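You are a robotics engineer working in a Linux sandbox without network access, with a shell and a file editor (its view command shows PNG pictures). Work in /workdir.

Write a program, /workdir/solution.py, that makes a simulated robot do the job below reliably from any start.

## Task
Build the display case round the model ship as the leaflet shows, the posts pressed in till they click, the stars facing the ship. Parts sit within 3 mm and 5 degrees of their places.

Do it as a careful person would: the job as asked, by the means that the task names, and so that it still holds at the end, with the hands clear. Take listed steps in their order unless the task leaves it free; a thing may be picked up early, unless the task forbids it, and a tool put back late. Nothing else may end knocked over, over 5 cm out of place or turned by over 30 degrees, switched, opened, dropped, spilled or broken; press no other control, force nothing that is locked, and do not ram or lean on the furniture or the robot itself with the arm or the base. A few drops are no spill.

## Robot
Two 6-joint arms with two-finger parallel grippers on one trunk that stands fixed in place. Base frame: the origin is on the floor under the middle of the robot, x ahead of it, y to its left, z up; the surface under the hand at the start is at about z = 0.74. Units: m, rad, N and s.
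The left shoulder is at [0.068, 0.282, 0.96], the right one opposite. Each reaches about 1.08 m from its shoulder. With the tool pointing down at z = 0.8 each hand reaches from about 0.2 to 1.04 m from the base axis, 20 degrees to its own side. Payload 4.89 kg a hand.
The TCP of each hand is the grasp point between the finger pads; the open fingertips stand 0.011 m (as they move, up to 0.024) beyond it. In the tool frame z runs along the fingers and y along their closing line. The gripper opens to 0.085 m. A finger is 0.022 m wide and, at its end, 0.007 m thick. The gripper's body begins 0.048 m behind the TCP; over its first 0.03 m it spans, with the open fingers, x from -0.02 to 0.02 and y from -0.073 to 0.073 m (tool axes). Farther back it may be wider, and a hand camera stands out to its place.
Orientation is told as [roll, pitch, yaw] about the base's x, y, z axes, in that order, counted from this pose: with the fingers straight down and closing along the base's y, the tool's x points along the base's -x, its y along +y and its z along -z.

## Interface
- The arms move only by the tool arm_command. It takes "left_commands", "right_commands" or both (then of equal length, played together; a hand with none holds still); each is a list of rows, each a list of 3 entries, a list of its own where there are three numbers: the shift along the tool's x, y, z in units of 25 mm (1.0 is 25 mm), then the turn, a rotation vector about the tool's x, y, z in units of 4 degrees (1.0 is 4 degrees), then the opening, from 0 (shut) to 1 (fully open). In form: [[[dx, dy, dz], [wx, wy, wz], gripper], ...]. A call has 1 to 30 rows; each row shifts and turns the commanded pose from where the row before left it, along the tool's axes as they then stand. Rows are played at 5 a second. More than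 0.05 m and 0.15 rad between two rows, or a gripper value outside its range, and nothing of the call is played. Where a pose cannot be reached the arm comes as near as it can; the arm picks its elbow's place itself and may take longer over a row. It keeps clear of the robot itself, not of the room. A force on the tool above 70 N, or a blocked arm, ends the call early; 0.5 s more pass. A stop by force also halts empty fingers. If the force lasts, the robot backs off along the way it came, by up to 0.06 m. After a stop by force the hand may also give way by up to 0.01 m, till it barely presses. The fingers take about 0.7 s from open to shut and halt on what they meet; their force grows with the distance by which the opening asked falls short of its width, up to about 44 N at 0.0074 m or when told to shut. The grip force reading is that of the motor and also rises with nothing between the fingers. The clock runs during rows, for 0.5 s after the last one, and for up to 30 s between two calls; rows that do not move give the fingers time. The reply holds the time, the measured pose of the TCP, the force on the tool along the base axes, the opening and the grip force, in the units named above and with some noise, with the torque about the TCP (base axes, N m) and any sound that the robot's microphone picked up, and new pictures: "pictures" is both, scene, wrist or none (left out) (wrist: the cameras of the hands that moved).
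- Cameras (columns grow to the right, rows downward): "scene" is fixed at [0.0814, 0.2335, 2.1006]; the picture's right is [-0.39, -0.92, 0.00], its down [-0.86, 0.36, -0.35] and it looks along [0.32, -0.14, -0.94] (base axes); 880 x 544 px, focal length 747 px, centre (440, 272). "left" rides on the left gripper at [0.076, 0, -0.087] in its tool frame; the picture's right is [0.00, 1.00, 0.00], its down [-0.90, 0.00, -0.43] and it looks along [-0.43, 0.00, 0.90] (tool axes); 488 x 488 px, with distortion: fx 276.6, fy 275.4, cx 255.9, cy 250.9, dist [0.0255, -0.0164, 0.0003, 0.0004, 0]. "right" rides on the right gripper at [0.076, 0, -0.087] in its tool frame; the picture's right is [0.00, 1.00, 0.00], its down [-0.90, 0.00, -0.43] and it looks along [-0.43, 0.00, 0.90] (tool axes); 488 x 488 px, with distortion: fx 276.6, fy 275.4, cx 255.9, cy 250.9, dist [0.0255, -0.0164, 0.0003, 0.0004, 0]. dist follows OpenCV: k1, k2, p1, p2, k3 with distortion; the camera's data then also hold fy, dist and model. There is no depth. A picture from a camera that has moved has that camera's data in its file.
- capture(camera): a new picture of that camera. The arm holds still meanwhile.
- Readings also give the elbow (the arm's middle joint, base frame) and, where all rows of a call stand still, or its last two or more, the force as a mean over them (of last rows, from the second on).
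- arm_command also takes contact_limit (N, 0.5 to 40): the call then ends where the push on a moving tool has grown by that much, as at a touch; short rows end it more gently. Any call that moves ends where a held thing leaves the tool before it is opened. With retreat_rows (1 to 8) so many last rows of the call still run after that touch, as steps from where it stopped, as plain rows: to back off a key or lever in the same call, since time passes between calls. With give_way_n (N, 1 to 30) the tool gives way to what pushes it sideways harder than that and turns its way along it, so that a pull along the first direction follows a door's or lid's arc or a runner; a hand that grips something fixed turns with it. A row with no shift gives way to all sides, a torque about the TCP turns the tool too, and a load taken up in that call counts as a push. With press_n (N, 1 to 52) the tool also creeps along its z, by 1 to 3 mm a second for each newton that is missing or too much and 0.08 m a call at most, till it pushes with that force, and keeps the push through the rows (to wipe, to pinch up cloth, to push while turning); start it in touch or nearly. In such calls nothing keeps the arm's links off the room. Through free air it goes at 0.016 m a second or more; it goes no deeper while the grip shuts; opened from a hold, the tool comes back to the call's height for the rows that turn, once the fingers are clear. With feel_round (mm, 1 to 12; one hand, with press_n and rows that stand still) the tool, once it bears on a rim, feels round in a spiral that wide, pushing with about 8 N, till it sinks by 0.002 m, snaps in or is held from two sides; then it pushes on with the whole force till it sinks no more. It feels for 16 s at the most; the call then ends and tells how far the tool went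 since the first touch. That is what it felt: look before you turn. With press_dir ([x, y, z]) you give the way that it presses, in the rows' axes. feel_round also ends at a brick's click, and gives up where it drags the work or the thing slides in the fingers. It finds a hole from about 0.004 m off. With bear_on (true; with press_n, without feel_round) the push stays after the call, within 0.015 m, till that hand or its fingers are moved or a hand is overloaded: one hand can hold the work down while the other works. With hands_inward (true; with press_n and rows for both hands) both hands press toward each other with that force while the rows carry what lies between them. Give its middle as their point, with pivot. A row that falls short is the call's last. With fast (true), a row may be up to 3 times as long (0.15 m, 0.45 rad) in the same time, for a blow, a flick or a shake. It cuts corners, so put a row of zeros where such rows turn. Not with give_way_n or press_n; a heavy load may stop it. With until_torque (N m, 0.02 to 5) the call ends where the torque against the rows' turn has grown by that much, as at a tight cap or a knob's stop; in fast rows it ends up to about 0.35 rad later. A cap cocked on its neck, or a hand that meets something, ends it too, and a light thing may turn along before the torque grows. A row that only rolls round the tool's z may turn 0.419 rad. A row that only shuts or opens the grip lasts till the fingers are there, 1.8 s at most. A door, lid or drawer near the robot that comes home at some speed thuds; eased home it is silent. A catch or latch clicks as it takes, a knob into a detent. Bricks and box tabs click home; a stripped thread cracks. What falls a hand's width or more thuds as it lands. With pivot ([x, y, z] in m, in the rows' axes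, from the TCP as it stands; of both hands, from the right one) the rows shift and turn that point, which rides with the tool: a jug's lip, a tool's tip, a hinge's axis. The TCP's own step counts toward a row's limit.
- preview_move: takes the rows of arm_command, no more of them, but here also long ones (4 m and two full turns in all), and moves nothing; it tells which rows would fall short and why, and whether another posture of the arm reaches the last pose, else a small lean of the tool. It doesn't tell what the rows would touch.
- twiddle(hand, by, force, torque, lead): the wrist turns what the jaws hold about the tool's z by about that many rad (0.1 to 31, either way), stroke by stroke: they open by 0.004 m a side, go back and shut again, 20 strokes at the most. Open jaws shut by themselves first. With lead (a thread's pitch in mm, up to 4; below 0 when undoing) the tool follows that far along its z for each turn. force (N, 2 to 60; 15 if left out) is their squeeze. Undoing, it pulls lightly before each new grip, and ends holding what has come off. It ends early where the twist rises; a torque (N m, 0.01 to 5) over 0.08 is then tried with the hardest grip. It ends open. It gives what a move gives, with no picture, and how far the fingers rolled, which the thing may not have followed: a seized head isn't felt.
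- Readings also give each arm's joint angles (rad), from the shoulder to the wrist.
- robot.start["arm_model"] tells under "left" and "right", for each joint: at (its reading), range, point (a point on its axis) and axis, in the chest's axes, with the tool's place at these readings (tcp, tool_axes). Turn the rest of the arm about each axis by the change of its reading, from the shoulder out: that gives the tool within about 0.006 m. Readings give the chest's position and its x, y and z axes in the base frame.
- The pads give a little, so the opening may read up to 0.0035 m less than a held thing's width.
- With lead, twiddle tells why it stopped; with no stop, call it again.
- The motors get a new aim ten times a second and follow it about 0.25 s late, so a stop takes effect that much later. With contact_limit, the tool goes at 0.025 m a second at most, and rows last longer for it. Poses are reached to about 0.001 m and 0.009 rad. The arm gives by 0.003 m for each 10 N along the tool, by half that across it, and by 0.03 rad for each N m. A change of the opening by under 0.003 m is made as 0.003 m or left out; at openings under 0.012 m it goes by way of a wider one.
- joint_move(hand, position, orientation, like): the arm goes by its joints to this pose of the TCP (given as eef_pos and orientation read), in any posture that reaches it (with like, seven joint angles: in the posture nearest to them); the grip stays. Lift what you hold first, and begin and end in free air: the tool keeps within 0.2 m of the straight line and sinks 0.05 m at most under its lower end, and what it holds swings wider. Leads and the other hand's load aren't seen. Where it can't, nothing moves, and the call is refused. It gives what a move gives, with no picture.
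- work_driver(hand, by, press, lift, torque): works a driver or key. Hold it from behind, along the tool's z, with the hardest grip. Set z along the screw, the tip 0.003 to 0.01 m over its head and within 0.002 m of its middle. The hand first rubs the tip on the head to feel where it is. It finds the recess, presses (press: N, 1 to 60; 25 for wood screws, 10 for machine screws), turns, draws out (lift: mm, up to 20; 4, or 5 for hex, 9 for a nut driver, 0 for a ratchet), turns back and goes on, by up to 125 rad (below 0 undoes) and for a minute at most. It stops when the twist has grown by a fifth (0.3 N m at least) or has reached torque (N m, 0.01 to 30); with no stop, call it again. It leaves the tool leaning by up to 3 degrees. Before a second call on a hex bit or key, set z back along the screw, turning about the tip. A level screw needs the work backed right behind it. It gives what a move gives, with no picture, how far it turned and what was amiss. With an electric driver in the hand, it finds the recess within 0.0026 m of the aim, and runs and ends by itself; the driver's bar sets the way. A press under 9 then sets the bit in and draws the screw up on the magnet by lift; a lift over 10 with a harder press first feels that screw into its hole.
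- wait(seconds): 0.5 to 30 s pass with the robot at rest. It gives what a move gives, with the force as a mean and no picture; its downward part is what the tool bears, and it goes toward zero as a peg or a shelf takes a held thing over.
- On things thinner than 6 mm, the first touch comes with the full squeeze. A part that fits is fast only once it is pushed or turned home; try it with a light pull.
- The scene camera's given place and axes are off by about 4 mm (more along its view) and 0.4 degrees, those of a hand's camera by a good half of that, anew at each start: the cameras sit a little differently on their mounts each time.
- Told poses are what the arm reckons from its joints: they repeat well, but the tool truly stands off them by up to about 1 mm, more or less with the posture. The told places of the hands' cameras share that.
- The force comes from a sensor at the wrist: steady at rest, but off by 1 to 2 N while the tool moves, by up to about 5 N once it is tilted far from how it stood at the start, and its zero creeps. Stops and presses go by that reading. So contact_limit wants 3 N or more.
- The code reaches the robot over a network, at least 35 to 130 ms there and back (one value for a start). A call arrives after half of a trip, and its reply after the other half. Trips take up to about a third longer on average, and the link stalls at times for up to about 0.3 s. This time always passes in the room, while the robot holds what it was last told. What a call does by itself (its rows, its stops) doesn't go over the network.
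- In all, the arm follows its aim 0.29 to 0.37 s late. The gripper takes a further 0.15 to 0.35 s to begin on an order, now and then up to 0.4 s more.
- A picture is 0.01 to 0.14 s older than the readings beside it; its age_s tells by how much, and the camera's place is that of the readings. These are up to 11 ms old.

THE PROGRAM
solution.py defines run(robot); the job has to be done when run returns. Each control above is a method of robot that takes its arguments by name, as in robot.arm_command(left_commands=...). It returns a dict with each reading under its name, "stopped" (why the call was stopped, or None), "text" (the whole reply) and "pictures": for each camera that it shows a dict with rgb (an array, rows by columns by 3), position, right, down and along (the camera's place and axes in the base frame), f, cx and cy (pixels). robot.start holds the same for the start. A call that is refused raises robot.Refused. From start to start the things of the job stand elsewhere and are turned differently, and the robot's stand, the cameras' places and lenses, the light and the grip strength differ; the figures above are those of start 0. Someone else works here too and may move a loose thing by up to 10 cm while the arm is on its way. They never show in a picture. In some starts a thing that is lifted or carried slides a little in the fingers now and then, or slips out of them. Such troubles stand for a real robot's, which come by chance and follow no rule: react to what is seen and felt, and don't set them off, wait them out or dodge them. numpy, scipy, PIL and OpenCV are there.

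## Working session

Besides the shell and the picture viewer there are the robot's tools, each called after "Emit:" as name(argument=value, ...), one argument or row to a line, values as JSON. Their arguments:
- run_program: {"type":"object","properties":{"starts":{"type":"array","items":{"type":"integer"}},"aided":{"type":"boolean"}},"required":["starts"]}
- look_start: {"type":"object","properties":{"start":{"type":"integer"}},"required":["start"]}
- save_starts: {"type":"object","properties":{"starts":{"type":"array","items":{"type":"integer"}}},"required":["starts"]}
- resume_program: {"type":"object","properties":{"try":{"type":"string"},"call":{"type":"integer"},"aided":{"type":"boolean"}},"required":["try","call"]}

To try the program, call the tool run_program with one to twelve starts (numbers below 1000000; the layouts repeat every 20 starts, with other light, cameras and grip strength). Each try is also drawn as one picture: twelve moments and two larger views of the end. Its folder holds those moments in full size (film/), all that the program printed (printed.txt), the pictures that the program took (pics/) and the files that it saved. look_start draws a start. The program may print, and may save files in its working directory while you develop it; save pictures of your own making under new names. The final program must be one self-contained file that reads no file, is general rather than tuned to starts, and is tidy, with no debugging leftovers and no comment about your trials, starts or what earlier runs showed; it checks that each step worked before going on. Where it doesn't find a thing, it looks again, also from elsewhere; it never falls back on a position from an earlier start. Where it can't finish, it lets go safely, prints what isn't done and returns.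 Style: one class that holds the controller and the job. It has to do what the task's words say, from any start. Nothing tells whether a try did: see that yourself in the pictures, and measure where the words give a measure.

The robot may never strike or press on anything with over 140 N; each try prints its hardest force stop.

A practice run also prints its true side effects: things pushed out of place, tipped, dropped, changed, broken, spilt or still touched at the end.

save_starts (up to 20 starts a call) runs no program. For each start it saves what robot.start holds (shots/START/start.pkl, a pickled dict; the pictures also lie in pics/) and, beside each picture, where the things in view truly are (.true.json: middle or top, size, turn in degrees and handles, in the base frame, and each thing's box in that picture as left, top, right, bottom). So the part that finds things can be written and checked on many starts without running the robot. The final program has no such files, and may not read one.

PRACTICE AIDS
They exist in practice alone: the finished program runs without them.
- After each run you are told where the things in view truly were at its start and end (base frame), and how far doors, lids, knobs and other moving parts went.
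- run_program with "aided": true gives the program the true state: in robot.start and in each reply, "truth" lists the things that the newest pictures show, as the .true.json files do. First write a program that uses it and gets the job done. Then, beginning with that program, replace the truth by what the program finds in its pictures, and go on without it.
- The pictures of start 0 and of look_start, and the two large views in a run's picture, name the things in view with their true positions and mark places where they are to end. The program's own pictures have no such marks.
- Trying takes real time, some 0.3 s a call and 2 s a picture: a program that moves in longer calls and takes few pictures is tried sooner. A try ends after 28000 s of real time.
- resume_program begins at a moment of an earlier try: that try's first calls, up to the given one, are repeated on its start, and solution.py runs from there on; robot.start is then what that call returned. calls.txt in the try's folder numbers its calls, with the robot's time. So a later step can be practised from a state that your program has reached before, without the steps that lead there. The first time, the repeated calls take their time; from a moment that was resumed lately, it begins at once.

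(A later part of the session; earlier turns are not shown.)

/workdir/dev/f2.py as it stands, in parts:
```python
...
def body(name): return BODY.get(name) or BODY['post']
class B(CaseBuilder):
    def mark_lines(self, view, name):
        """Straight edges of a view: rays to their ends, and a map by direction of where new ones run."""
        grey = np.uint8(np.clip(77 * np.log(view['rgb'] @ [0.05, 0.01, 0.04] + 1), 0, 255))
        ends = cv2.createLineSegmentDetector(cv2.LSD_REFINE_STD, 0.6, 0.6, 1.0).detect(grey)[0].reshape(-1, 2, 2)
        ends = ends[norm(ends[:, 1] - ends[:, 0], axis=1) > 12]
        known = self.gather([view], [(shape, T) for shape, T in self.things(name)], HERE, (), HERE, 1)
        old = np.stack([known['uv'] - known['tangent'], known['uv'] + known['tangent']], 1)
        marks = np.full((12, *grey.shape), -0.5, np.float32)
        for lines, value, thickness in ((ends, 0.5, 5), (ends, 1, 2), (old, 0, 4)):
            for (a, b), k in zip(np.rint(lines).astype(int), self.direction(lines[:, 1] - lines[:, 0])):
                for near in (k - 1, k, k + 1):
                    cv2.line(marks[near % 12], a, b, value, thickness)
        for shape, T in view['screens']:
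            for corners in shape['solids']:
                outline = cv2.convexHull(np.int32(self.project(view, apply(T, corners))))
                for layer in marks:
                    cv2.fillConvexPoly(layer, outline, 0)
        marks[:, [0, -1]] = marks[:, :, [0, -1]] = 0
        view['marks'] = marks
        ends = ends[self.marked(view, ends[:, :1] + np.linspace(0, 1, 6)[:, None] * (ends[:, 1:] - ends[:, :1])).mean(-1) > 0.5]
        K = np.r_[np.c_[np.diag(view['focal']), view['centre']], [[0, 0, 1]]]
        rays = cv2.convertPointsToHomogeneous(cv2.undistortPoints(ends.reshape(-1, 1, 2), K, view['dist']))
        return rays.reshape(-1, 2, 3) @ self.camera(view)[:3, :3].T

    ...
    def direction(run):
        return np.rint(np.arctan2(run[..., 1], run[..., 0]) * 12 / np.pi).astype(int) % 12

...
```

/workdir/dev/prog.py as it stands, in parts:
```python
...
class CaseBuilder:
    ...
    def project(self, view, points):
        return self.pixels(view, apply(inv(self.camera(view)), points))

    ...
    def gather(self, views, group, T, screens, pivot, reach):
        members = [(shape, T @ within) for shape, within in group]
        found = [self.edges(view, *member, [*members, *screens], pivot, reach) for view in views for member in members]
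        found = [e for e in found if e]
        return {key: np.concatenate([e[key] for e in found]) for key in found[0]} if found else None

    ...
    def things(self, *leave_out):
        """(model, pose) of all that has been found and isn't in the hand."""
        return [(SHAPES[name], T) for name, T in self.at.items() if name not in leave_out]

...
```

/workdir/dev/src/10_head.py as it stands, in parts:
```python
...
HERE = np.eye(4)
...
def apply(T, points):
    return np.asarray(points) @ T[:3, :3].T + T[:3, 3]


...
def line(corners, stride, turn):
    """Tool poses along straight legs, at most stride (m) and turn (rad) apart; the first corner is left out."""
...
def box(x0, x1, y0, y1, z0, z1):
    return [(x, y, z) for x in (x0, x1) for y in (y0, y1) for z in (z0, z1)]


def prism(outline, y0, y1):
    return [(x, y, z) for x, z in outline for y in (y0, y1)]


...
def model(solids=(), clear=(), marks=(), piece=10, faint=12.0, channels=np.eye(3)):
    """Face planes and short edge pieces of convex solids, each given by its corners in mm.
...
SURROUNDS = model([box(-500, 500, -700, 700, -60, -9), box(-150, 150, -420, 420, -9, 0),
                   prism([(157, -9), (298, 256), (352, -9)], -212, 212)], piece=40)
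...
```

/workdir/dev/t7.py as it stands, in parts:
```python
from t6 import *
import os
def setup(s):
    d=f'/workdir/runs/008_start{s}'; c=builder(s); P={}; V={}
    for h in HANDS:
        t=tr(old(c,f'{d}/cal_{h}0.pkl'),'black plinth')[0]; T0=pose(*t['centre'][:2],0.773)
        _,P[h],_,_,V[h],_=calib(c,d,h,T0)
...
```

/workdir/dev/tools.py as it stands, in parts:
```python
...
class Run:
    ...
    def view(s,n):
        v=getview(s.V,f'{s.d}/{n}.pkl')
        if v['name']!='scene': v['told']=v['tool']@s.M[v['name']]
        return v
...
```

View /workdir/pics/a.png

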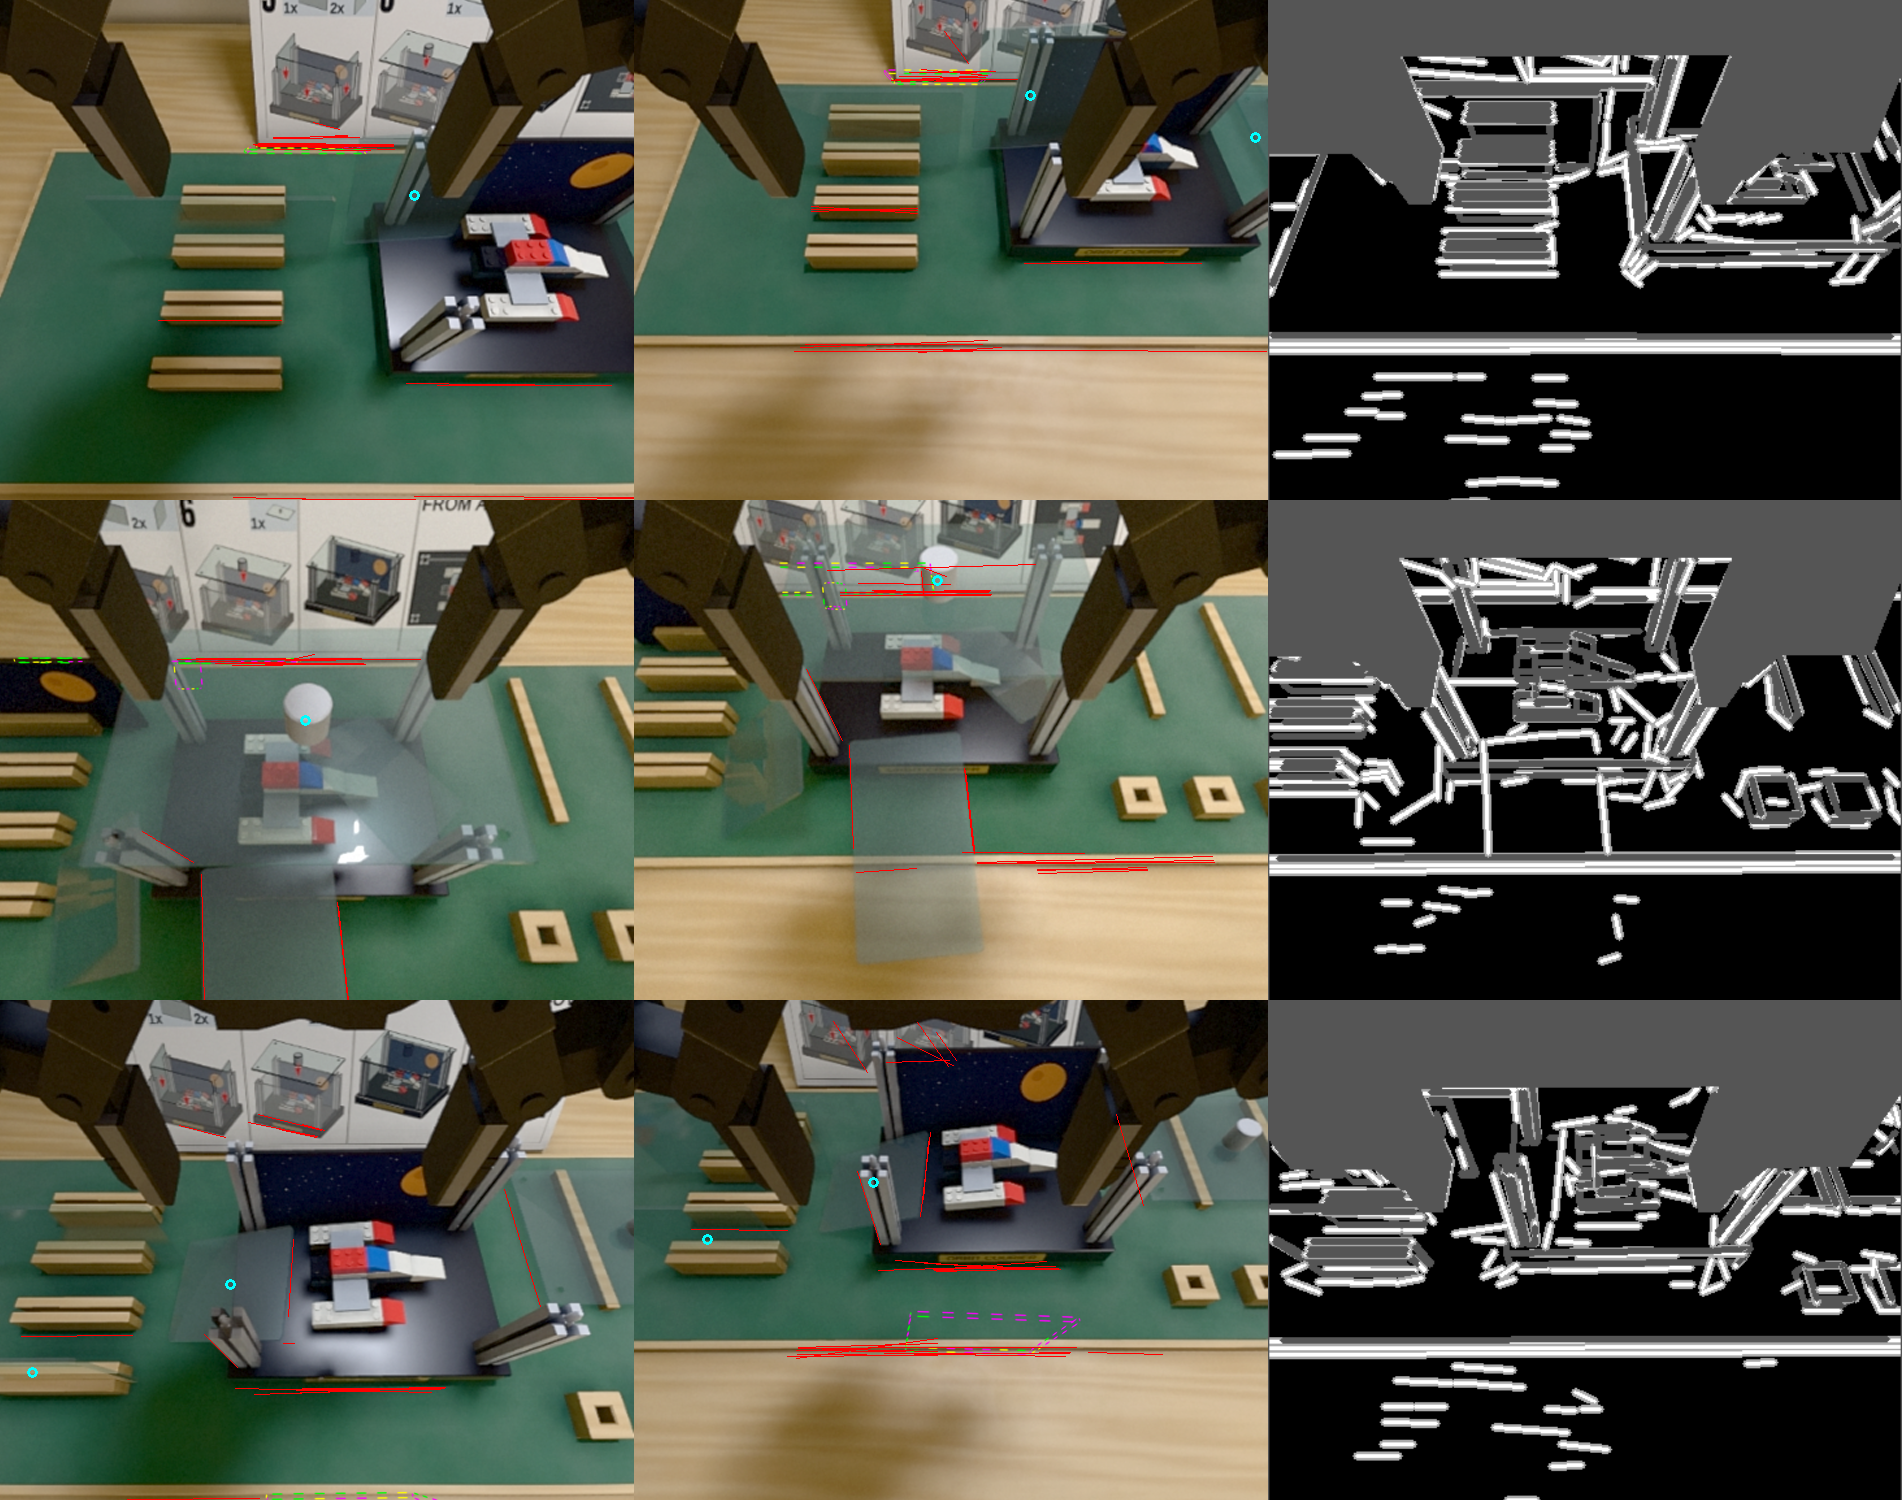

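```bash
cd /workdir/dev; python3 - <<'E'
s=open('f2.py').read()
a=s.index("        grey = np.uint8"); b=s.index("        marks[:, [0, -1]]")
s=s[:a]+'''        r, g, b = np.log(cv2.GaussianBlur(view['rgb'], (0, 0), 0.6) + 10).transpose(2, 0, 1)
        detector = cv2.createLineSegmentDetector(cv2.LSD_REFINE_STD, 0.6, 0.6, 1.0)
        ends = np.concatenate([detector.detect(np.uint8(np.clip(image, 0, 255)))[0].reshape(-1, 2, 2)
                               for image in (38 * (r + b) - 170, 128 + CH * (r - g), 128 + CH * (r - b))])
        ends = ends[norm(ends[:, 1] - ends[:, 0], axis=1) > 12]
        known = self.gather([view], self.things(name) + [(SURROUNDS, self.at['board'])], HERE, (), HERE, 1)
        old = np.stack([known['uv'] - known['tangent'], known['uv'] + known['tangent']], 1)
        marks = np.full((12, *r.shape), -0.5, np.float32)
        for lines, value, thickness in ((ends, 0.5, 5), (ends, 1, 2), (old, 0, TH)):
            for (a, b), k in zip(np.rint(lines).astype(int), self.direction(lines[:, 1] - lines[:, 0])):
                for near in (k - 1, k, k + 1):
                    cv2.line(marks[near % 12], a, b, value, thickness)
        for shape, T in view['screens'] + [(LEAFLET, self.at['board'])]:
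            for corners in shape['solids']:
                outline = cv2.convexHull(np.int32(self.project(view, apply(T, corners))))
                for layer in marks:
                    cv2.fillConvexPoly(layer, outline, 0)
'''+s[b:]
s=s.replace("class B(","import os\nCH=float(os.environ.get('CH',100)); TH=int(os.environ.get('TH',6))\nLEAFLET=model([prism([(150, -9), (298, 256), (352, -9)], -216, 216)], piece=40)\nSURROUNDS=model([box(-150, 150, -420, 420, -9, 0)],piece=20)\nclass B(")
open('f2.py','w').write(s)
E
export OMP_NUM_THREADS=1 OPENBLAS_NUM_THREADS=1; (timeout 550 python3 f2.py '013_start1[0]*' 6 > o13.txt 2>&1 &) ; timeout 550 python3 f2.py '013_start11*' 6 > o14.txt 2>&1; sleep 25; cat o13.txt o14.txt | cut -c1-75,115-
```

```text
100 starry panel      6  7.9s q0.85 e0.50 err   2 | q0.84 e0.49 err   2 | q2 best err 2
100 right panel       6  5.9s q0.85 e0.90 err   1 | q0.85 e0.90 err   1 | q1 best err 1
100 left panel        6  5.4s q0.88 e0.94 err   1 | q0.86 e0.93 err   1 | q1 best err 1
100 front panel       6  5.0s q0.83 e0.46 err   4 | q0.78 e0.47 err   3 | q3 best err 3
100 cover             6  7.6s q0.42 e0.22 err  54 | q0.41 e0.19 err  60 | q0 best err 50
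101 left panel        6  6.6s q0.79 e0.31 err   3 | q0.70 e0.32 err   4 | q4 best err 3
101 front panel       6  5.1s q0.88 e0.86 err   3 | q0.88 e0.85 err   2 | q2 best err 2
101 cover             6  8.1s q0.91 e0.81 err   3 | q0.90 e0.82 err   4 | q3 best err 3
103 starry panel      6  7.9s q0.89 e0.76 err   2 | q0.90 e0.76 err   2 | q2 best err 2
103 right panel       6  5.7s q0.79 e0.53 err   2 | q0.78 e0.53 err   2 | q2 best err 1
103 left panel        6  6.3s q0.88 e0.81 err   2 | q0.83 e0.80 err   2 | q1 best err 1
103 front panel       6  6.6s q0.87 e0.89 err   2 | q0.87 e0.89 err   2 | q2 best err 2
103 cover             6  6.7s q0.78 e0.24 err   2 | q0.67 e0.25 err  24 | q0 best err 2
106 left panel        6  5.2s q0.75 e0.28 err   0 | q0.74 e0.28 err   1 | q4 best err 0
106 front panel       6  5.7s q0.72 e0.33 err   1 | q0.72 e0.33 err   1 | q6 best err 1
106 cover             6  7.5s q0.86 e0.80 err   1 | q0.87 e0.80 err   1 | q1 best err 1
107 starry panel      6  6.3s q0.79 e0.44 err   3 | q0.78 e0.44 err   2 | q3 best err 2
107 right panel       6  6.1s q0.73 e0.31 err   1 | q0.73 e0.31 err   0 | q8 best err 0
110 right panel       6  7.0s q0.75 e0.61 err   3 | q0.72 e0.64 err   4 | q5 best err 2
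110 left panel        6  6.1s q0.78 e0.40 err   4 | q0.77 e0.31 err   9 | q3 best err 4
110 front panel       6  4.5s q0.89 e0.81 err   3 | q0.89 e0.80 err   2 | q3 best err 2
110 cover             6  7.7s q0.82 e0.33 err   4 | q0.81 e0.33 err   4 | q6 best err 3
113 right panel       6  5.5s q0.91 e0.73 err   3 | q0.90 e0.72 err   2 | q3 best err 2
113 left panel        6  5.3s q0.81 e0.75 err   2 | q0.80 e0.75 err   2 | q1 best err 1
113 front panel       6  6.2s q0.66 e0.31 err 111 | q0.64 e0.29 err 112 | q9 best err 103
113 cover             6  8.5s q0.77 e0.34 err   3 | q0.77 e0.34 err   3 | q3 best err 2
114 right panel       6  5.1s q0.71 e0.58 err   2 | q0.72 e0.56 err   1 | q2 best err 1
114 left panel        6  5.4s q0.75 e0.68 err   2 | q0.76 e0.67 err   2 | q3 best err 1
114 front panel       6  5.8s q0.64 e0.47 err   2 | q0.67 e0.43 err   2 | q1 best err 1
114 cover             6  7.9s q0.90 e0.83 err   4 | q0.88 e0.83 err   3 | q4 best err 3
116 left panel        6  5.9s q0.83 e0.33 err   2 | q0.82 e0.33 err   2 | q6 best err 2
116 front panel       6  6.7s q0.44 e0.30 err 110 | q0.41 e0.31 err 131 | q1 best err 99
116 cover             6  7.5s q0.85 e0.31 err   2 | q0.85 e0.31 err   2 | q3 best err 2
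118 starry panel      6  5.0s q0.79 e0.71 err   4 | q0.79 e0.70 err   4 | q4 best err 4
118 right panel       6  5.4s q0.39 e0.13 err 101 | q0.35 e-0.07 err  97 |  100 best err 97
118 left panel        6  4.6s q0.30 e0.43 err 107 | q0.36 e0.37 err 109 | q6 best err 105
118 front panel       6  5.6s q0.72 e0.59 err   3 | q0.71 e0.59 err   3 | q4 best err 3
118 cover             6  7.1s q0.50 e-0.04 err 206 | q0.51 e-0.05 err 186 |r 190 best err 167
```

```bash
cd /workdir/dev; wc -l src/*.py f2.py; cat src/10_head.py src/20_see.py
```

```text
  273 src/10_head.py
  169 src/20_see.py
  157 src/30_move.py
  155 src/40_find.py
  174 src/50_job.py
  134 f2.py
 1062 total
"""Builds the display case round the model ship: ship, posts, starry panel, clear panels, cover.

Things are found by laying edge models of them over the pictures. Each hand first fits its camera to its own
finger pads and to the plinth. Every part is looked at before it is taken and again over its place, is lowered
by touch, and is checked once it is let go. Poses are 4 x 4 matrices in m; the models are drawn in mm.
"""
import functools
import itertools

import cv2
import numpy as np
from numpy.linalg import inv, norm
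from scipy.optimize import linear_sum_assignment
from scipy.spatial import ConvexHull
from scipy.spatial.transform import Rotation

MM, DEG = 0.001, np.pi / 180
HANDS = ('left', 'right')
DOWN = np.diag([-1.0, 1.0, -1.0, 1.0])  # the tool with its fingers down and its camera toward the robot
HERE = np.eye(4)
STILL = [0.0, 0.0, 0.0]
TABLE = 0.74  # rough height; the hands measure it
HALF_WIDTH = 0.6  # the table stands in a corner: the arms stay within its width
LINK_RADIUS = 0.065
FULL_OPENING = 0.085
GIVE = 0.53 * MM  # how far the arm's aim sinks under the tool for each newton of push
GREENNESS = np.array([[-1.0], [2.0], [-1.0]])
CELL = 0.003
GRID = np.stack(np.meshgrid(np.arange(0.26, 1.14, CELL), np.arange(-HALF_WIDTH, HALF_WIDTH, CELL), 0, indexing='ij'), -1)[:, :, 0]


def pose(x=0.0, y=0.0, z=0.0, yaw=0.0, pitch=0.0, roll=0.0):
    T = np.eye(4)
    T[:3, :3] = Rotation.from_euler('xyz', [roll, pitch, yaw]).as_matrix()
    T[:3, 3] = x, y, z
    return T


def step(twist):
    """The pose that a shift and a rotation vector make."""
    T = np.eye(4)
    T[:3, :3] = cv2.Rodrigues(np.array(twist[3:], float))[0]
    T[:3, 3] = twist[:3]
    return T


def twist_of(T):
    return np.r_[T[:3, 3], Rotation.from_matrix(T[:3, :3]).as_rotvec()]


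def apply(T, points):
    return np.asarray(points) @ T[:3, :3].T + T[:3, 3]


def shifted(T, x=0.0, y=0.0, z=0.0):
    """The pose moved along the base's axes."""
    T = T.copy()
    T[:3, 3] += x, y, z
    return T


def at_height(T, z):
    return shifted(T, z=z - T[2, 3])


def yaw_of(T):
    return np.arctan2(T[1, 0], T[0, 0])


def lean_and_yaw(tool):
    """A tool's attitude as a level rotation vector (its lean) after a turn about the vertical."""
    x, y, z, w = Rotation.from_matrix((tool @ DOWN)[:3, :3]).as_quat()
    yaw = 2 * np.arctan2(z * np.copysign(1, w), abs(w))
    return twist_of(tool @ DOWN @ pose(yaw=-yaw))[3:], yaw


def blend(a, b, share):
    """A tool pose between two others; it never turns through the back, where the wrist ends."""
    (lean_a, yaw_a), (lean_b, yaw_b) = lean_and_yaw(a), lean_and_yaw(b)
    place, lean = a[:3, 3] + share * (b - a)[:3, 3], lean_a + share * (lean_b - lean_a)
    return step(np.r_[place, lean]) @ pose(yaw=yaw_a + share * (yaw_b - yaw_a)) @ DOWN


def line(corners, stride, turn):
    """Tool poses along straight legs, at most stride (m) and turn (rad) apart; the first corner is left out."""
    poses = []
    for a, b in zip(corners, corners[1:]):
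        (lean_a, yaw_a), (lean_b, yaw_b) = lean_and_yaw(a), lean_and_yaw(b)
        angle = abs(yaw_b - yaw_a) + norm(lean_b - lean_a)
        count = int(np.ceil(max(norm((b - a)[:3, 3]) / stride, angle / turn, 1e-6)))
        poses += [blend(a, b, (k + 1) / count) for k in range(count)]
    return poses


def box(x0, x1, y0, y1, z0, z1):
    return [(x, y, z) for x in (x0, x1) for y in (y0, y1) for z in (z0, z1)]


def prism(outline, y0, y1):
    return [(x, y, z) for x, z in outline for y in (y0, y1)]


def slope(x0, x1, y0, y1, z0):
    return prism([(x0, z0), (x0, z0 + 1.7), (x1, z0 + 9.6), (x1, z0)], y0, y1)


def ring(x, y, z, radius, count):
    return [(x + radius * np.cos(a), y + radius * np.sin(a), z) for a in np.arange(count) * 2 * np.pi / count]


def oblong(half_x, half_y, z):
    return [(half_x * a, half_y * b, z) for a, b in ((1, 1), (-1, 1), (-1, -1), (1, -1))]


def model(solids=(), clear=(), marks=(), piece=10, faint=12.0, channels=np.eye(3)):
    """Face planes and short edge pieces of convex solids, each given by its corners in mm.

    Clear solids hide nothing and show all their edges; marks are mere outlines. An edge counts as seen
    where the picture, mixed by channels, changes across it by about faint or more.
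    """
    hulls, edges = [], []
    for corners, opaque in [(c, True) for c in solids] + [(c, False) for c in clear]:
        corners = np.unique(np.array(corners, float), axis=0)
        planes = np.unique(ConvexHull(corners).equations.round(5) + 0.0, axis=0)
        hulls.append(planes * [1, 1, 1, MM])
        on = np.abs(corners @ planes[:, :3].T + planes[:, 3]) < 0.02
        for i, j in itertools.combinations(range(len(planes)), 2):
            ends = corners[on[:, i] & on[:, j]]
            if len(ends) == 2:
                edges.append((*ends, planes[i, :3] * opaque, planes[j, :3] * opaque))
    for outline in marks:
        outline = np.array(outline, float)
        edges += [(a, b, np.zeros(3), np.zeros(3)) for a, b in zip(outline, np.roll(outline, 1, 0))]
    pieces = []
    for a, b, n1, n2 in edges:
        count = int(np.ceil(norm(b - a) / piece))
        pieces += [((a + (b - a) * (k + 0.5) / count) * MM, (b - a) / count / 2 * MM, n1, n2) for k in range(count)]
    mid, half, n1, n2 = np.array(pieces).transpose(1, 0, 2)
    points = np.unique(np.r_[mid - half, mid + half].round(6), axis=0)
    return dict(solids=[np.array(corners) * MM for corners in solids],
                hulls=hulls, opaque=hulls[:len(solids)], mid=mid, half=half, n1=n1, n2=n2, points=points,
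                low=points.min(0), high=points.max(0), channels=channels / faint)


def fingertips(width):
    """How far the fingertips stand beyond the TCP at an opening, in m."""
    return (23.5 - 12.5 * min(max(width, 0) / FULL_OPENING, 1) ** 2.5) * MM


@functools.lru_cache(None)
def gripper_model(width_mm, whole):
    """Fingers, links and palm in the tool frame; whole adds the camera and the wrist."""
    half, tip = width_mm / 2, fingertips(width_mm * MM) / MM
    solids = [box(-22, 22, -45, 45, -100, -46)]
    for s in (1, -1):
        solids.append(box(-11, 11, s * half, s * (half + 7), tip - 38, tip))
        solids.append(box(-8, 8, s * half, s * (half + 11), tip - 8, tip - 8)
                      + box(-12, 12, s * half, s * (half + 14), tip - 32, tip - 32))
        solids.append(box(-20, 20, s * half, s * (half + 24), tip - 33, tip - 33)
                      + box(-20, 20, s * min(half, 20), s * (50 + 0.6 * half), -75, -75))
    if whole:
        solids += [box(-60, 102, -38, 38, -125, -70), box(-50, 50, -50, 50, -250, -100)]
    return model(solids, piece=14)


CORNERS = ((1, 1), (-1, 1), (1, -1), (-1, -1))
RACKS = [pose(x * MM, 225 * MM) for x in (-75, -25, 25, 75)]
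HOLDERS = [pose(-100 * MM, y * MM, 16 * MM) for y in (-165, -225, -285, -345)]
RAILS = pose(50 * MM, -250 * MM, 10 * MM)

BOARD = model([box(x + s * 2.1, x + s * 10, 185, 265, 0, 23.5) for x in (-75, -25, 25, 75) for s in (1, -1)]
              + [box(-115, -85, y - 15, y + 15, 0, 16) for y in (-165, -225, -285, -345)]
              + [box(-20, 120, y - 5, y + 5, 0, 9.6) for y in (-205, -295)], marks=[oblong(144, 414, 0)], piece=15)
SURROUNDS = model([box(-500, 500, -700, 700, -60, -9), box(-150, 150, -420, 420, -9, 0),
                   prism([(157, -9), (298, 256), (352, -9)], -212, 212)], piece=40)
PLINTH = model([box(-72, 72, -102, 102, -24, 0), box(-6, 6, -9, 9, 0, 18), box(-2.5, 2.5, -6, 6, 18, 27)])
PLINTH_RIM = model(marks=[oblong(72, 102, -1.5)], faint=6, channels=GREENNESS)
SHIP = model([slope(-56.3, -32.3, -8, 8, 0), box(-32.3, 39.7, -8, 8, 0, 9.6), slope(-32.3, -16.3, -8, 8, 9.6),
              box(-16.3, 23.7, -8, 8, 9.6, 19.2), box(23.7, 39.7, -8, 8, 9.6, 19.2),
              slope(-16.3, -0.3, -8, 8, 19.2), box(-0.3, 23.7, -8, 8, 19.2, 28.8)]
             + [slope(-24.3, -8.3, s * 24, s * 40, 0) for s in (1, -1)]
             + [box(-8.3, 39.7, s * 24, s * 40, 0, 9.6) for s in (1, -1)]
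             + [box(-0.3, 23.7, s * 8, s * 32, 9.6, 12.8) for s in (1, -1)], piece=8)
POST = model([box(a * 1.6, a * 8, b * 1.6, b * 8, 0, 87.7) + box(a * 3.3, a * 8, b * 3.3, b * 8, 91, 91)
              for a, b in CORNERS] + [box(-3, 3, -3, 3, 0, 88), box(-5, 5, -5, 5, -12, 0),
                                      box(-1.8, 1.8, -1.8, 1.8, 88, 95) + [(0, 0, 100)]])
STARRY_PANEL = model([box(-1.5, 1.5, -82, 82, 0, 90)], piece=15, faint=6)
LONG_PANEL = model(clear=[box(-1.5, 1.5, -82, 82, 0, 90)], piece=15, faint=4)
SHORT_PANEL = model(clear=[box(-1.5, 1.5, -52, 52, 0, 90)], piece=15, faint=4)
COVER = model([ring(0, 0, 4, 11.1, 16) + ring(0, 0, 25.3, 11.1, 16)], [box(-68, 68, -98, 98, 0, 3)],
              [ring(56 * a, 86 * b, 3, 2.9, 8) for a, b in CORNERS], piece=15, faint=4)

# Coloured spots (colour, weight, place in mm) that a thing is first searched by; the best score is 1.
SHIP_SPOTS = [('red', 0.25, place) for place in ((12, 0, 29), (-16, 32, 6), (-16, -32, 6))] + [('blue', 0.25, (-8, 0, 25))]
PLINTH_SPOTS = [('green', weight / 16, place) for weight, margin in ((1, 10), (-1, -10))
                for a, b in CORNERS for u, v in ((1, 0.25), (1, 0.75), (0.25, 1), (0.75, 1))
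                for place in [(a * u * (72 + margin), b * v * (102 + margin), 0)]]
PLANET = np.array([-1.5, -45, 60]) * MM  # on the starry side of the starry panel

# Per kind of part:
#   grasp, width, opening: the tool's pose on the part, the part's width there, the opening to come with
#   looks: where it is looked at from, as shifts of the grasp along the tool's axes
#   loose, slide: how far it may be off where it waits, and in the fingers (mm and degrees, as for fit)
#   depth, slack: how deep it goes into its place, and how far over that it may stop and still have gone in
#   top, gap: a point on its top for the fingertips to push on, and their opening for that
#   forces: the pushes, in N, that are tried in turn to get it home
KINDS = {
    'ship': dict(grasp=pose(z=0.0385) @ DOWN, width=0.016, opening=0.034, looks=[(0, 0, -0.11), (0, 0, -0.04)],
                 loose=(4, 4, 3, 4, 4, 4), slide=(2, 0.5, 3, 3, 3, 0.5), depth=0.009, slack=0.003,
                 top=(0.006, 0, 0.0305), gap=0.0, forces=(8,)),
    'post': dict(grasp=pose(z=0.081) @ DOWN, width=0.016, opening=0.038, looks=[(0, 0, -0.055)],
                 loose=(1.5, 1.5, 0.5, 0.3, 0.3, 1), slide=(0.3, 0.2, 5, 0.1, 0.5, 0.2), depth=0.012, slack=0.005,
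                 top=(0, 0, 0.091), gap=0.007, forces=(8, 14, 20, 26, 33, 41, 50)),
    'panel': dict(grasp=pose(z=0.076, yaw=-90 * DEG) @ DOWN, width=0.003, opening=0.023, looks=[(0, 0.045, -0.06)],
                  loose=(0.7, 2, 0.3, 0.1, 0.5, 0.3), slide=None, depth=0.1, slack=0.025,
                  top=(0, 0, 0.09), gap=0.0, forces=(5,)),
    'cover': dict(grasp=pose(z=0.03) @ DOWN, width=0.022, opening=0.047, looks=[(0, 0, -0.05)],
                  loose=(3, 3, 0.5, 0.2, 0.2, 2), slide=(0.7, 0.2, 1.5, 0.2, 1, 1), depth=0.01, slack=0.004,
                  top=(0, 0, 0.0253), gap=0.0, forces=(5,)),
}


def part(kind, shape, hand, x, y, z=0.0, yaw=0.0):
    return dict(KINDS[kind], kind=kind, shape=shape, hand=hand, place=pose(x * MM, y * MM, z * MM, yaw * DEG))


# The parts in the leaflet's order, with their places on the plinth (x to the back, y to the left).
PARTS = {
    'ship': part('ship', SHIP, 'left', 0, 0, 18, yaw=90),
    'back left post': part('post', POST, 'left', 56, 86),
    'front left post': part('post', POST, 'right', -56, 86),
    'back right post': part('post', POST, 'right', 56, -86),
    'front right post': part('post', POST, 'right', -56, -86),
    'starry panel': part('panel', STARRY_PANEL, 'left', 56, 0),
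    'right panel': part('panel', SHORT_PANEL, 'left', 0, -86, yaw=90),
    'left panel': part('panel', SHORT_PANEL, 'left', 0, 86, yaw=90),
    'front panel': part('panel', LONG_PANEL, 'left', -56, 0),
    'cover': part('cover', COVER, 'right', 0, 0, 91),
}
POSTS = [name for name in PARTS if PARTS[name]['kind'] == 'post']
PANELS = [name for name in PARTS if PARTS[name]['kind'] == 'panel']
SHAPES = dict({name: p['shape'] for name, p in PARTS.items()}, board=BOARD, plinth=PLINTH)
PARKED = {'left': pose(0.42, 0.33, 1.03) @ DOWN, 'right': pose(0.42, -0.36, 1.03) @ DOWN}

LOOKOUTS = [('left', 0.6, 0.05), ('left', 0.68, 0.36), ('right', 0.6, -0.1), ('right', 0.68, -0.38), ('left', 0.36, 0.1)]
FORECOURT = pose(-0.2, 0.02)  # on the board: the ship is carried low to here, round the racks
ROUND_THE_RACKS = [[], [(-0.2, 0.39, 0)], [(0, 0.45, 0), (-0.2, 0.39, 0)]]
HOVER = 0.025  # how far over the mouth of its place a part is held to be looked at
ATTEMPTS = 8


class CaseBuilder:
    """Drives the two arms and does the job. A step that fails raises RuntimeError and is tried again."""

    def __init__(self, robot):
        self.robot = robot
        self.reading = robot.start
        self.level = dict.fromkeys(HANDS, 0.0)  # added to each arm's told height, so that both agree at the plinth
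        self.aim = {hand: self.tool(hand) for hand in HANDS}
        self.opening = dict.fromkeys(HANDS, FULL_OPENING)
        self.mount = {name: inv(self.carrier(name)) @ self.told_camera(picture)
                      for name, picture in robot.start['pictures'].items()}
        self.hand = 'left'  # the hand at work; the other one is parked
        self.held = None  # name of the part in that hand
        self.grasp = None  # that part's pose in the tool frame
        self.at = {}  # poses of the things found, but for the held one
        self.lost = set()  # those that have left the fingers and have to be searched for
        self.origin = {}  # where the parts were taken from
        self.done = []
        self.misses = 0  # how often the held part has failed to go in
        self.clicked = False
        self.random = np.random.default_rng(0)

    # ----- Pictures and model fitting -----

    @staticmethod
    def told_camera(picture):
        T = np.eye(4)
        T[:3, :3] = Rotation.from_matrix(np.c_[picture['right'], picture['down'], picture['along']]).as_matrix()
        T[:3, 3] = picture['position']
        return T

    def carrier(self, camera):
        return self.tool(camera) if camera in HANDS else np.eye(4)

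    def view_of(self, camera, picture):
        view = dict(camera=camera, carrier=self.carrier(camera), rgb=picture['rgb'].astype(np.float32), screens=[],
                    focal=np.array([picture['f'], picture.get('fy', picture['f'])]),
                    centre=np.array([picture['cx'], picture['cy']]), dist=np.array(picture.get('dist', np.zeros(5))))
        r, g, b = np.log(cv2.GaussianBlur(view['rgb'], (0, 0), 0.7) + 10).transpose(2, 0, 1)
        view.update(green=np.minimum(g - r - 0.15, g - b + 0.15) / 0.15, red=(r - np.maximum(g, b) - 0.7) / 0.4,
                    blue=(b - np.maximum(r, g) - 0.28) / 0.25, warm=r - b)
        if camera in HANDS:
            view['screens'].append((gripper_model(round(self.width(camera) / MM), False), view['carrier']))
        return view

    def look(self, camera=None):
        """A picture from the working hand once it has come to rest, or from another camera."""
        if camera:
            return self.view_of(camera, self.robot.capture(camera=camera)['pictures'][camera])
        self.command(self.rest(2), pictures='wrist')
        return self.view_of(self.hand, self.reading['pictures'].get(self.hand)
                            or self.robot.capture(camera=self.hand)['pictures'][self.hand])

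    def camera(self, view):
        return view['carrier'] @ self.mount[view['camera']]

    @staticmethod
    def pixels(view, local):
        depth = np.maximum(local[..., 2], 0.005)
        x, y = np.clip(local[..., 0] / depth, -1.5, 1.5), np.clip(local[..., 1] / depth, -1.5, 1.5)
        k1, k2, p1, p2, k3 = view['dist']
        r2 = x * x + y * y
        gain = 1 + r2 * (k1 + r2 * (k2 + r2 * k3))
        bent = np.stack([x * gain + 2 * p1 * x * y + p2 * (r2 + 2 * x * x),
                         y * gain + p1 * (r2 + 2 * y * y) + 2 * p2 * x * y], -1)
        return bent * view['focal'] + view['centre']

    def project(self, view, points):
        return self.pixels(view, apply(inv(self.camera(view)), points))

    def sample(self, view, image, points):
        """The values of an image made from the view at points of the room; zero outside it."""
        uv = np.rint(self.project(view, points)).astype(int) + 1
        padded = np.pad(image, [(1, 1), (1, 1)] + [(0, 0)] * (image.ndim - 2))
        return padded[np.clip(uv[..., 1], 0, len(padded) - 1), np.clip(uv[..., 0], 0, padded.shape[1] - 1)]

    def in_sight(self, view, points, screens=()):
        """Which points are inside the picture and behind none of the screens (model, pose)."""
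        uv = self.project(view, points)
        free = np.all((uv > 3) & (uv < np.array(view['rgb'].shape[1::-1]) - 4), axis=-1)
        eye = self.camera(view)[:3, 3]
        for shape, T in [*view['screens'], *screens]:
            local, local_eye = apply(inv(T), points[free]), apply(inv(T), eye)
            open_way = np.ones(len(local), bool)
            for planes in shape['opaque']:
                near, far = planes[:, :3] @ local.T + planes[:, 3:], planes[:, :3] @ local_eye[:, None] + planes[:, 3:]
                cross = near / np.where(near == far, 1e-9, near - far)
                enter = np.where(near > 0, np.where(far < 0, cross, 2), 0).max(0)
                leave = np.where((far > 0) & (near <= 0), cross, 1).min(0)
                open_way &= enter >= leave
            free[free] = open_way
        return free

    def edges(self, view, shape, T, screens, pivot, reach):
        """A model's visible edge pieces: how sharply the picture changes across each, within reach pixels,
        and how far each moves in the picture as the model moves about the pivot or the camera on its mount."""
        camera = self.camera(view)
        to_eye = apply(inv(T), camera[:3, 3]) - shape['mid']
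        to_eye /= norm(to_eye, axis=1, keepdims=True)
        n1, n2 = shape['n1'], shape['n2']
        face1, face2 = (to_eye * n1).sum(1) >= 0, (to_eye * n2).sum(1) >= 0
        keep = np.where((n1 * n2).sum(1) > 0.85, face1 != face2, face1 | face2)
        probe = shape['mid'] + 0.15 * MM * (n1 + n2) + 0.5 * MM * to_eye
        probes = apply(T, probe[keep] + np.array([0.8, 0, -0.8])[:, None, None] * shape['half'][keep])
        keep[keep] = self.in_sight(view, probes, screens).all(0)
        local = apply(inv(camera) @ T, shape['mid'][keep])
        along = shape['half'][keep] @ (inv(camera) @ T)[:3, :3].T
        tangent = (self.pixels(view, local + along) - self.pixels(view, local - along)) / 2
        length = norm(tangent, axis=1)
        local, tangent, length = (a[length > 0.8] for a in (local, tangent, length))
        if not len(local):
            return None
        uv, normal = self.pixels(view, local), tangent[:, ::-1] * [1, -1] / length[:, None]
        grid = (uv[:, None, None] + np.linspace(-0.8, 0.8, 7)[:, None, None] * tangent[:, None, None]
                + np.arange(-reach - 1, reach + 1.1, 0.5)[:, None] * normal[:, None, None])
        colour = cv2.remap(view['rgb'], grid.reshape(len(uv), -1, 2).astype(np.float32), None, cv2.INTER_LINEAR,
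                           borderMode=cv2.BORDER_REPLICATE).reshape(len(uv), 7, -1, 3).mean(1)
        change = (colour[:, 4:] + colour[:, 3:-1] - colour[:, 1:-3] - colour[:, :-4]) / 2
        pull = np.stack([((self.pixels(view, local + 1e-5 * e) - uv) * normal).sum(1) / 1e-5 for e in np.eye(3)], 1)
        to_pivot = inv(pivot) @ camera
        arm, turned = apply(to_pivot, local), pull @ to_pivot[:3, :3].T
        return dict(sharp=norm(change @ shape['channels'], axis=-1), weight=np.minimum(length / 4, 1),
                    moves=np.c_[turned, np.cross(arm, turned), -pull, -np.cross(local, pull)], uv=uv, tangent=tangent)

    def gather(self, views, group, T, screens, pivot, reach):
        members = [(shape, T @ within) for shape, within in group]
        found = [self.edges(view, *member, [*members, *screens], pivot, reach) for view in views for member in members]
        found = [e for e in found if e]
        return {key: np.concatenate([e[key] for e in found]) for key in found[0]} if found else None

    @staticmethod
    def peaks(sharp, width):
        """Offset (pixels) and height of the likeliest edge in each profile."""
        left, here, right = sharp[:, :-2], sharp[:, 1:-1], sharp[:, 2:]
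        offset = (np.arange(here.shape[1]) - here.shape[1] // 2
                  + 0.5 * (right - left) / np.maximum(2 * here - left - right, 1e-6)) / 2
        merit = np.where((here >= left) & (here > right), np.sqrt(here) * np.exp(-0.5 * (offset / width) ** 2), 0)
        best = np.arange(len(sharp)), merit.argmax(1)
        return np.where(merit[best] > 0, offset[best], 9), np.where(merit[best] > 0, here[best], 0)

    def support(self, group, T, views, screens):
        """The share of a group's visible edges that the pictures bear out."""
        e = self.gather(views, group, T, screens, T, 12)
        if e is None:
            return 0.0
        miss, height = self.peaks(e['sharp'], 1.0)
        grain = np.quantile(e['sharp'], 0.25)
        return e['weight'] @ ((np.abs(miss) < 1.1) & (height > max(0.5, 2.8 * grain))) / (e['weight'].sum() + 2)

    def fit(self, group, guess, views, spread, screens=(), pivot=None, mount_spread=(0,) * 6):
        """Moves a group [(model, pose in the group)] till its edges lie on those of the pictures.

        spread tells how far the guess may be off, in mm along and degrees about the pivot's axes; with
        mount_spread the camera's mount is fitted too. Returns the pose and its support.
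        """
        sigma = np.r_[spread, mount_spread] * np.tile(np.repeat([MM, DEG], 3), 2)
        offset = np.eye(4) if pivot is None else inv(guess) @ pivot
        T, state = guess, np.zeros(12)
        for scales, width in (((1, 0.5, 0.25, 0.1), 0), ((0.5, 0.2, 0.08), 0), ((), 1.5), ((), 1), ((), 0.7), ((), 0.7)):
            e = self.gather(views, group, T, screens, T @ offset, 24 if scales else 4)
            if e is None:
                return guess, 0.0
            moves, change = e['moves'] * sigma, np.zeros(12)
            merit = e['sharp'] / (e['sharp'] + 1) * e['weight'][:, None] / e['weight'].sum()
            for scale in scales:
                trials = change + np.r_[np.zeros((1, 12)), self.random.normal(0, scale, (500, 12))] * (sigma > 0)
                columns = np.clip(np.rint(2 * trials @ moves.T + 48), 0, 96).astype(int)
                score = merit[np.arange(len(merit)), columns].sum(1) - 0.004 * ((state + trials) ** 2).sum(1)
                change = trials[score.argmax()]
            if width:
                miss, height = self.peaks(e['sharp'], width)
                trust = 2 * e['weight'] * height ** 2 / (height ** 2 + 1)
                for _ in range(5):
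                    w = trust / (1 + ((miss - moves @ change) / (0.6 * width)) ** 2) ** 2
                    change = np.linalg.solve(moves.T * w @ moves + np.eye(12), moves.T @ (w * miss) - state)
            state += change
            T = T @ offset @ step((change * sigma)[:6]) @ inv(offset)
            self.mount[views[0]['camera']] = self.mount[views[0]['camera']] @ step((change * sigma)[6:])
        return T, self.support(group, T, views, screens)

    def things(self, *leave_out):
        """(model, pose) of all that has been found and isn't in the hand."""
        return [(SHAPES[name], T) for name, T in self.at.items() if name not in leave_out]

    def screens(self, *leave_out):
        held = self.held and self.held not in leave_out
        return self.things(*leave_out) + ([(SHAPES[self.held], self.held_pose())] if held else [])

    def fit_thing(self, name, guess, views, spread, pivot=None):
        return self.fit([(SHAPES[name], HERE)], guess, views, spread, self.screens(name), pivot)
```

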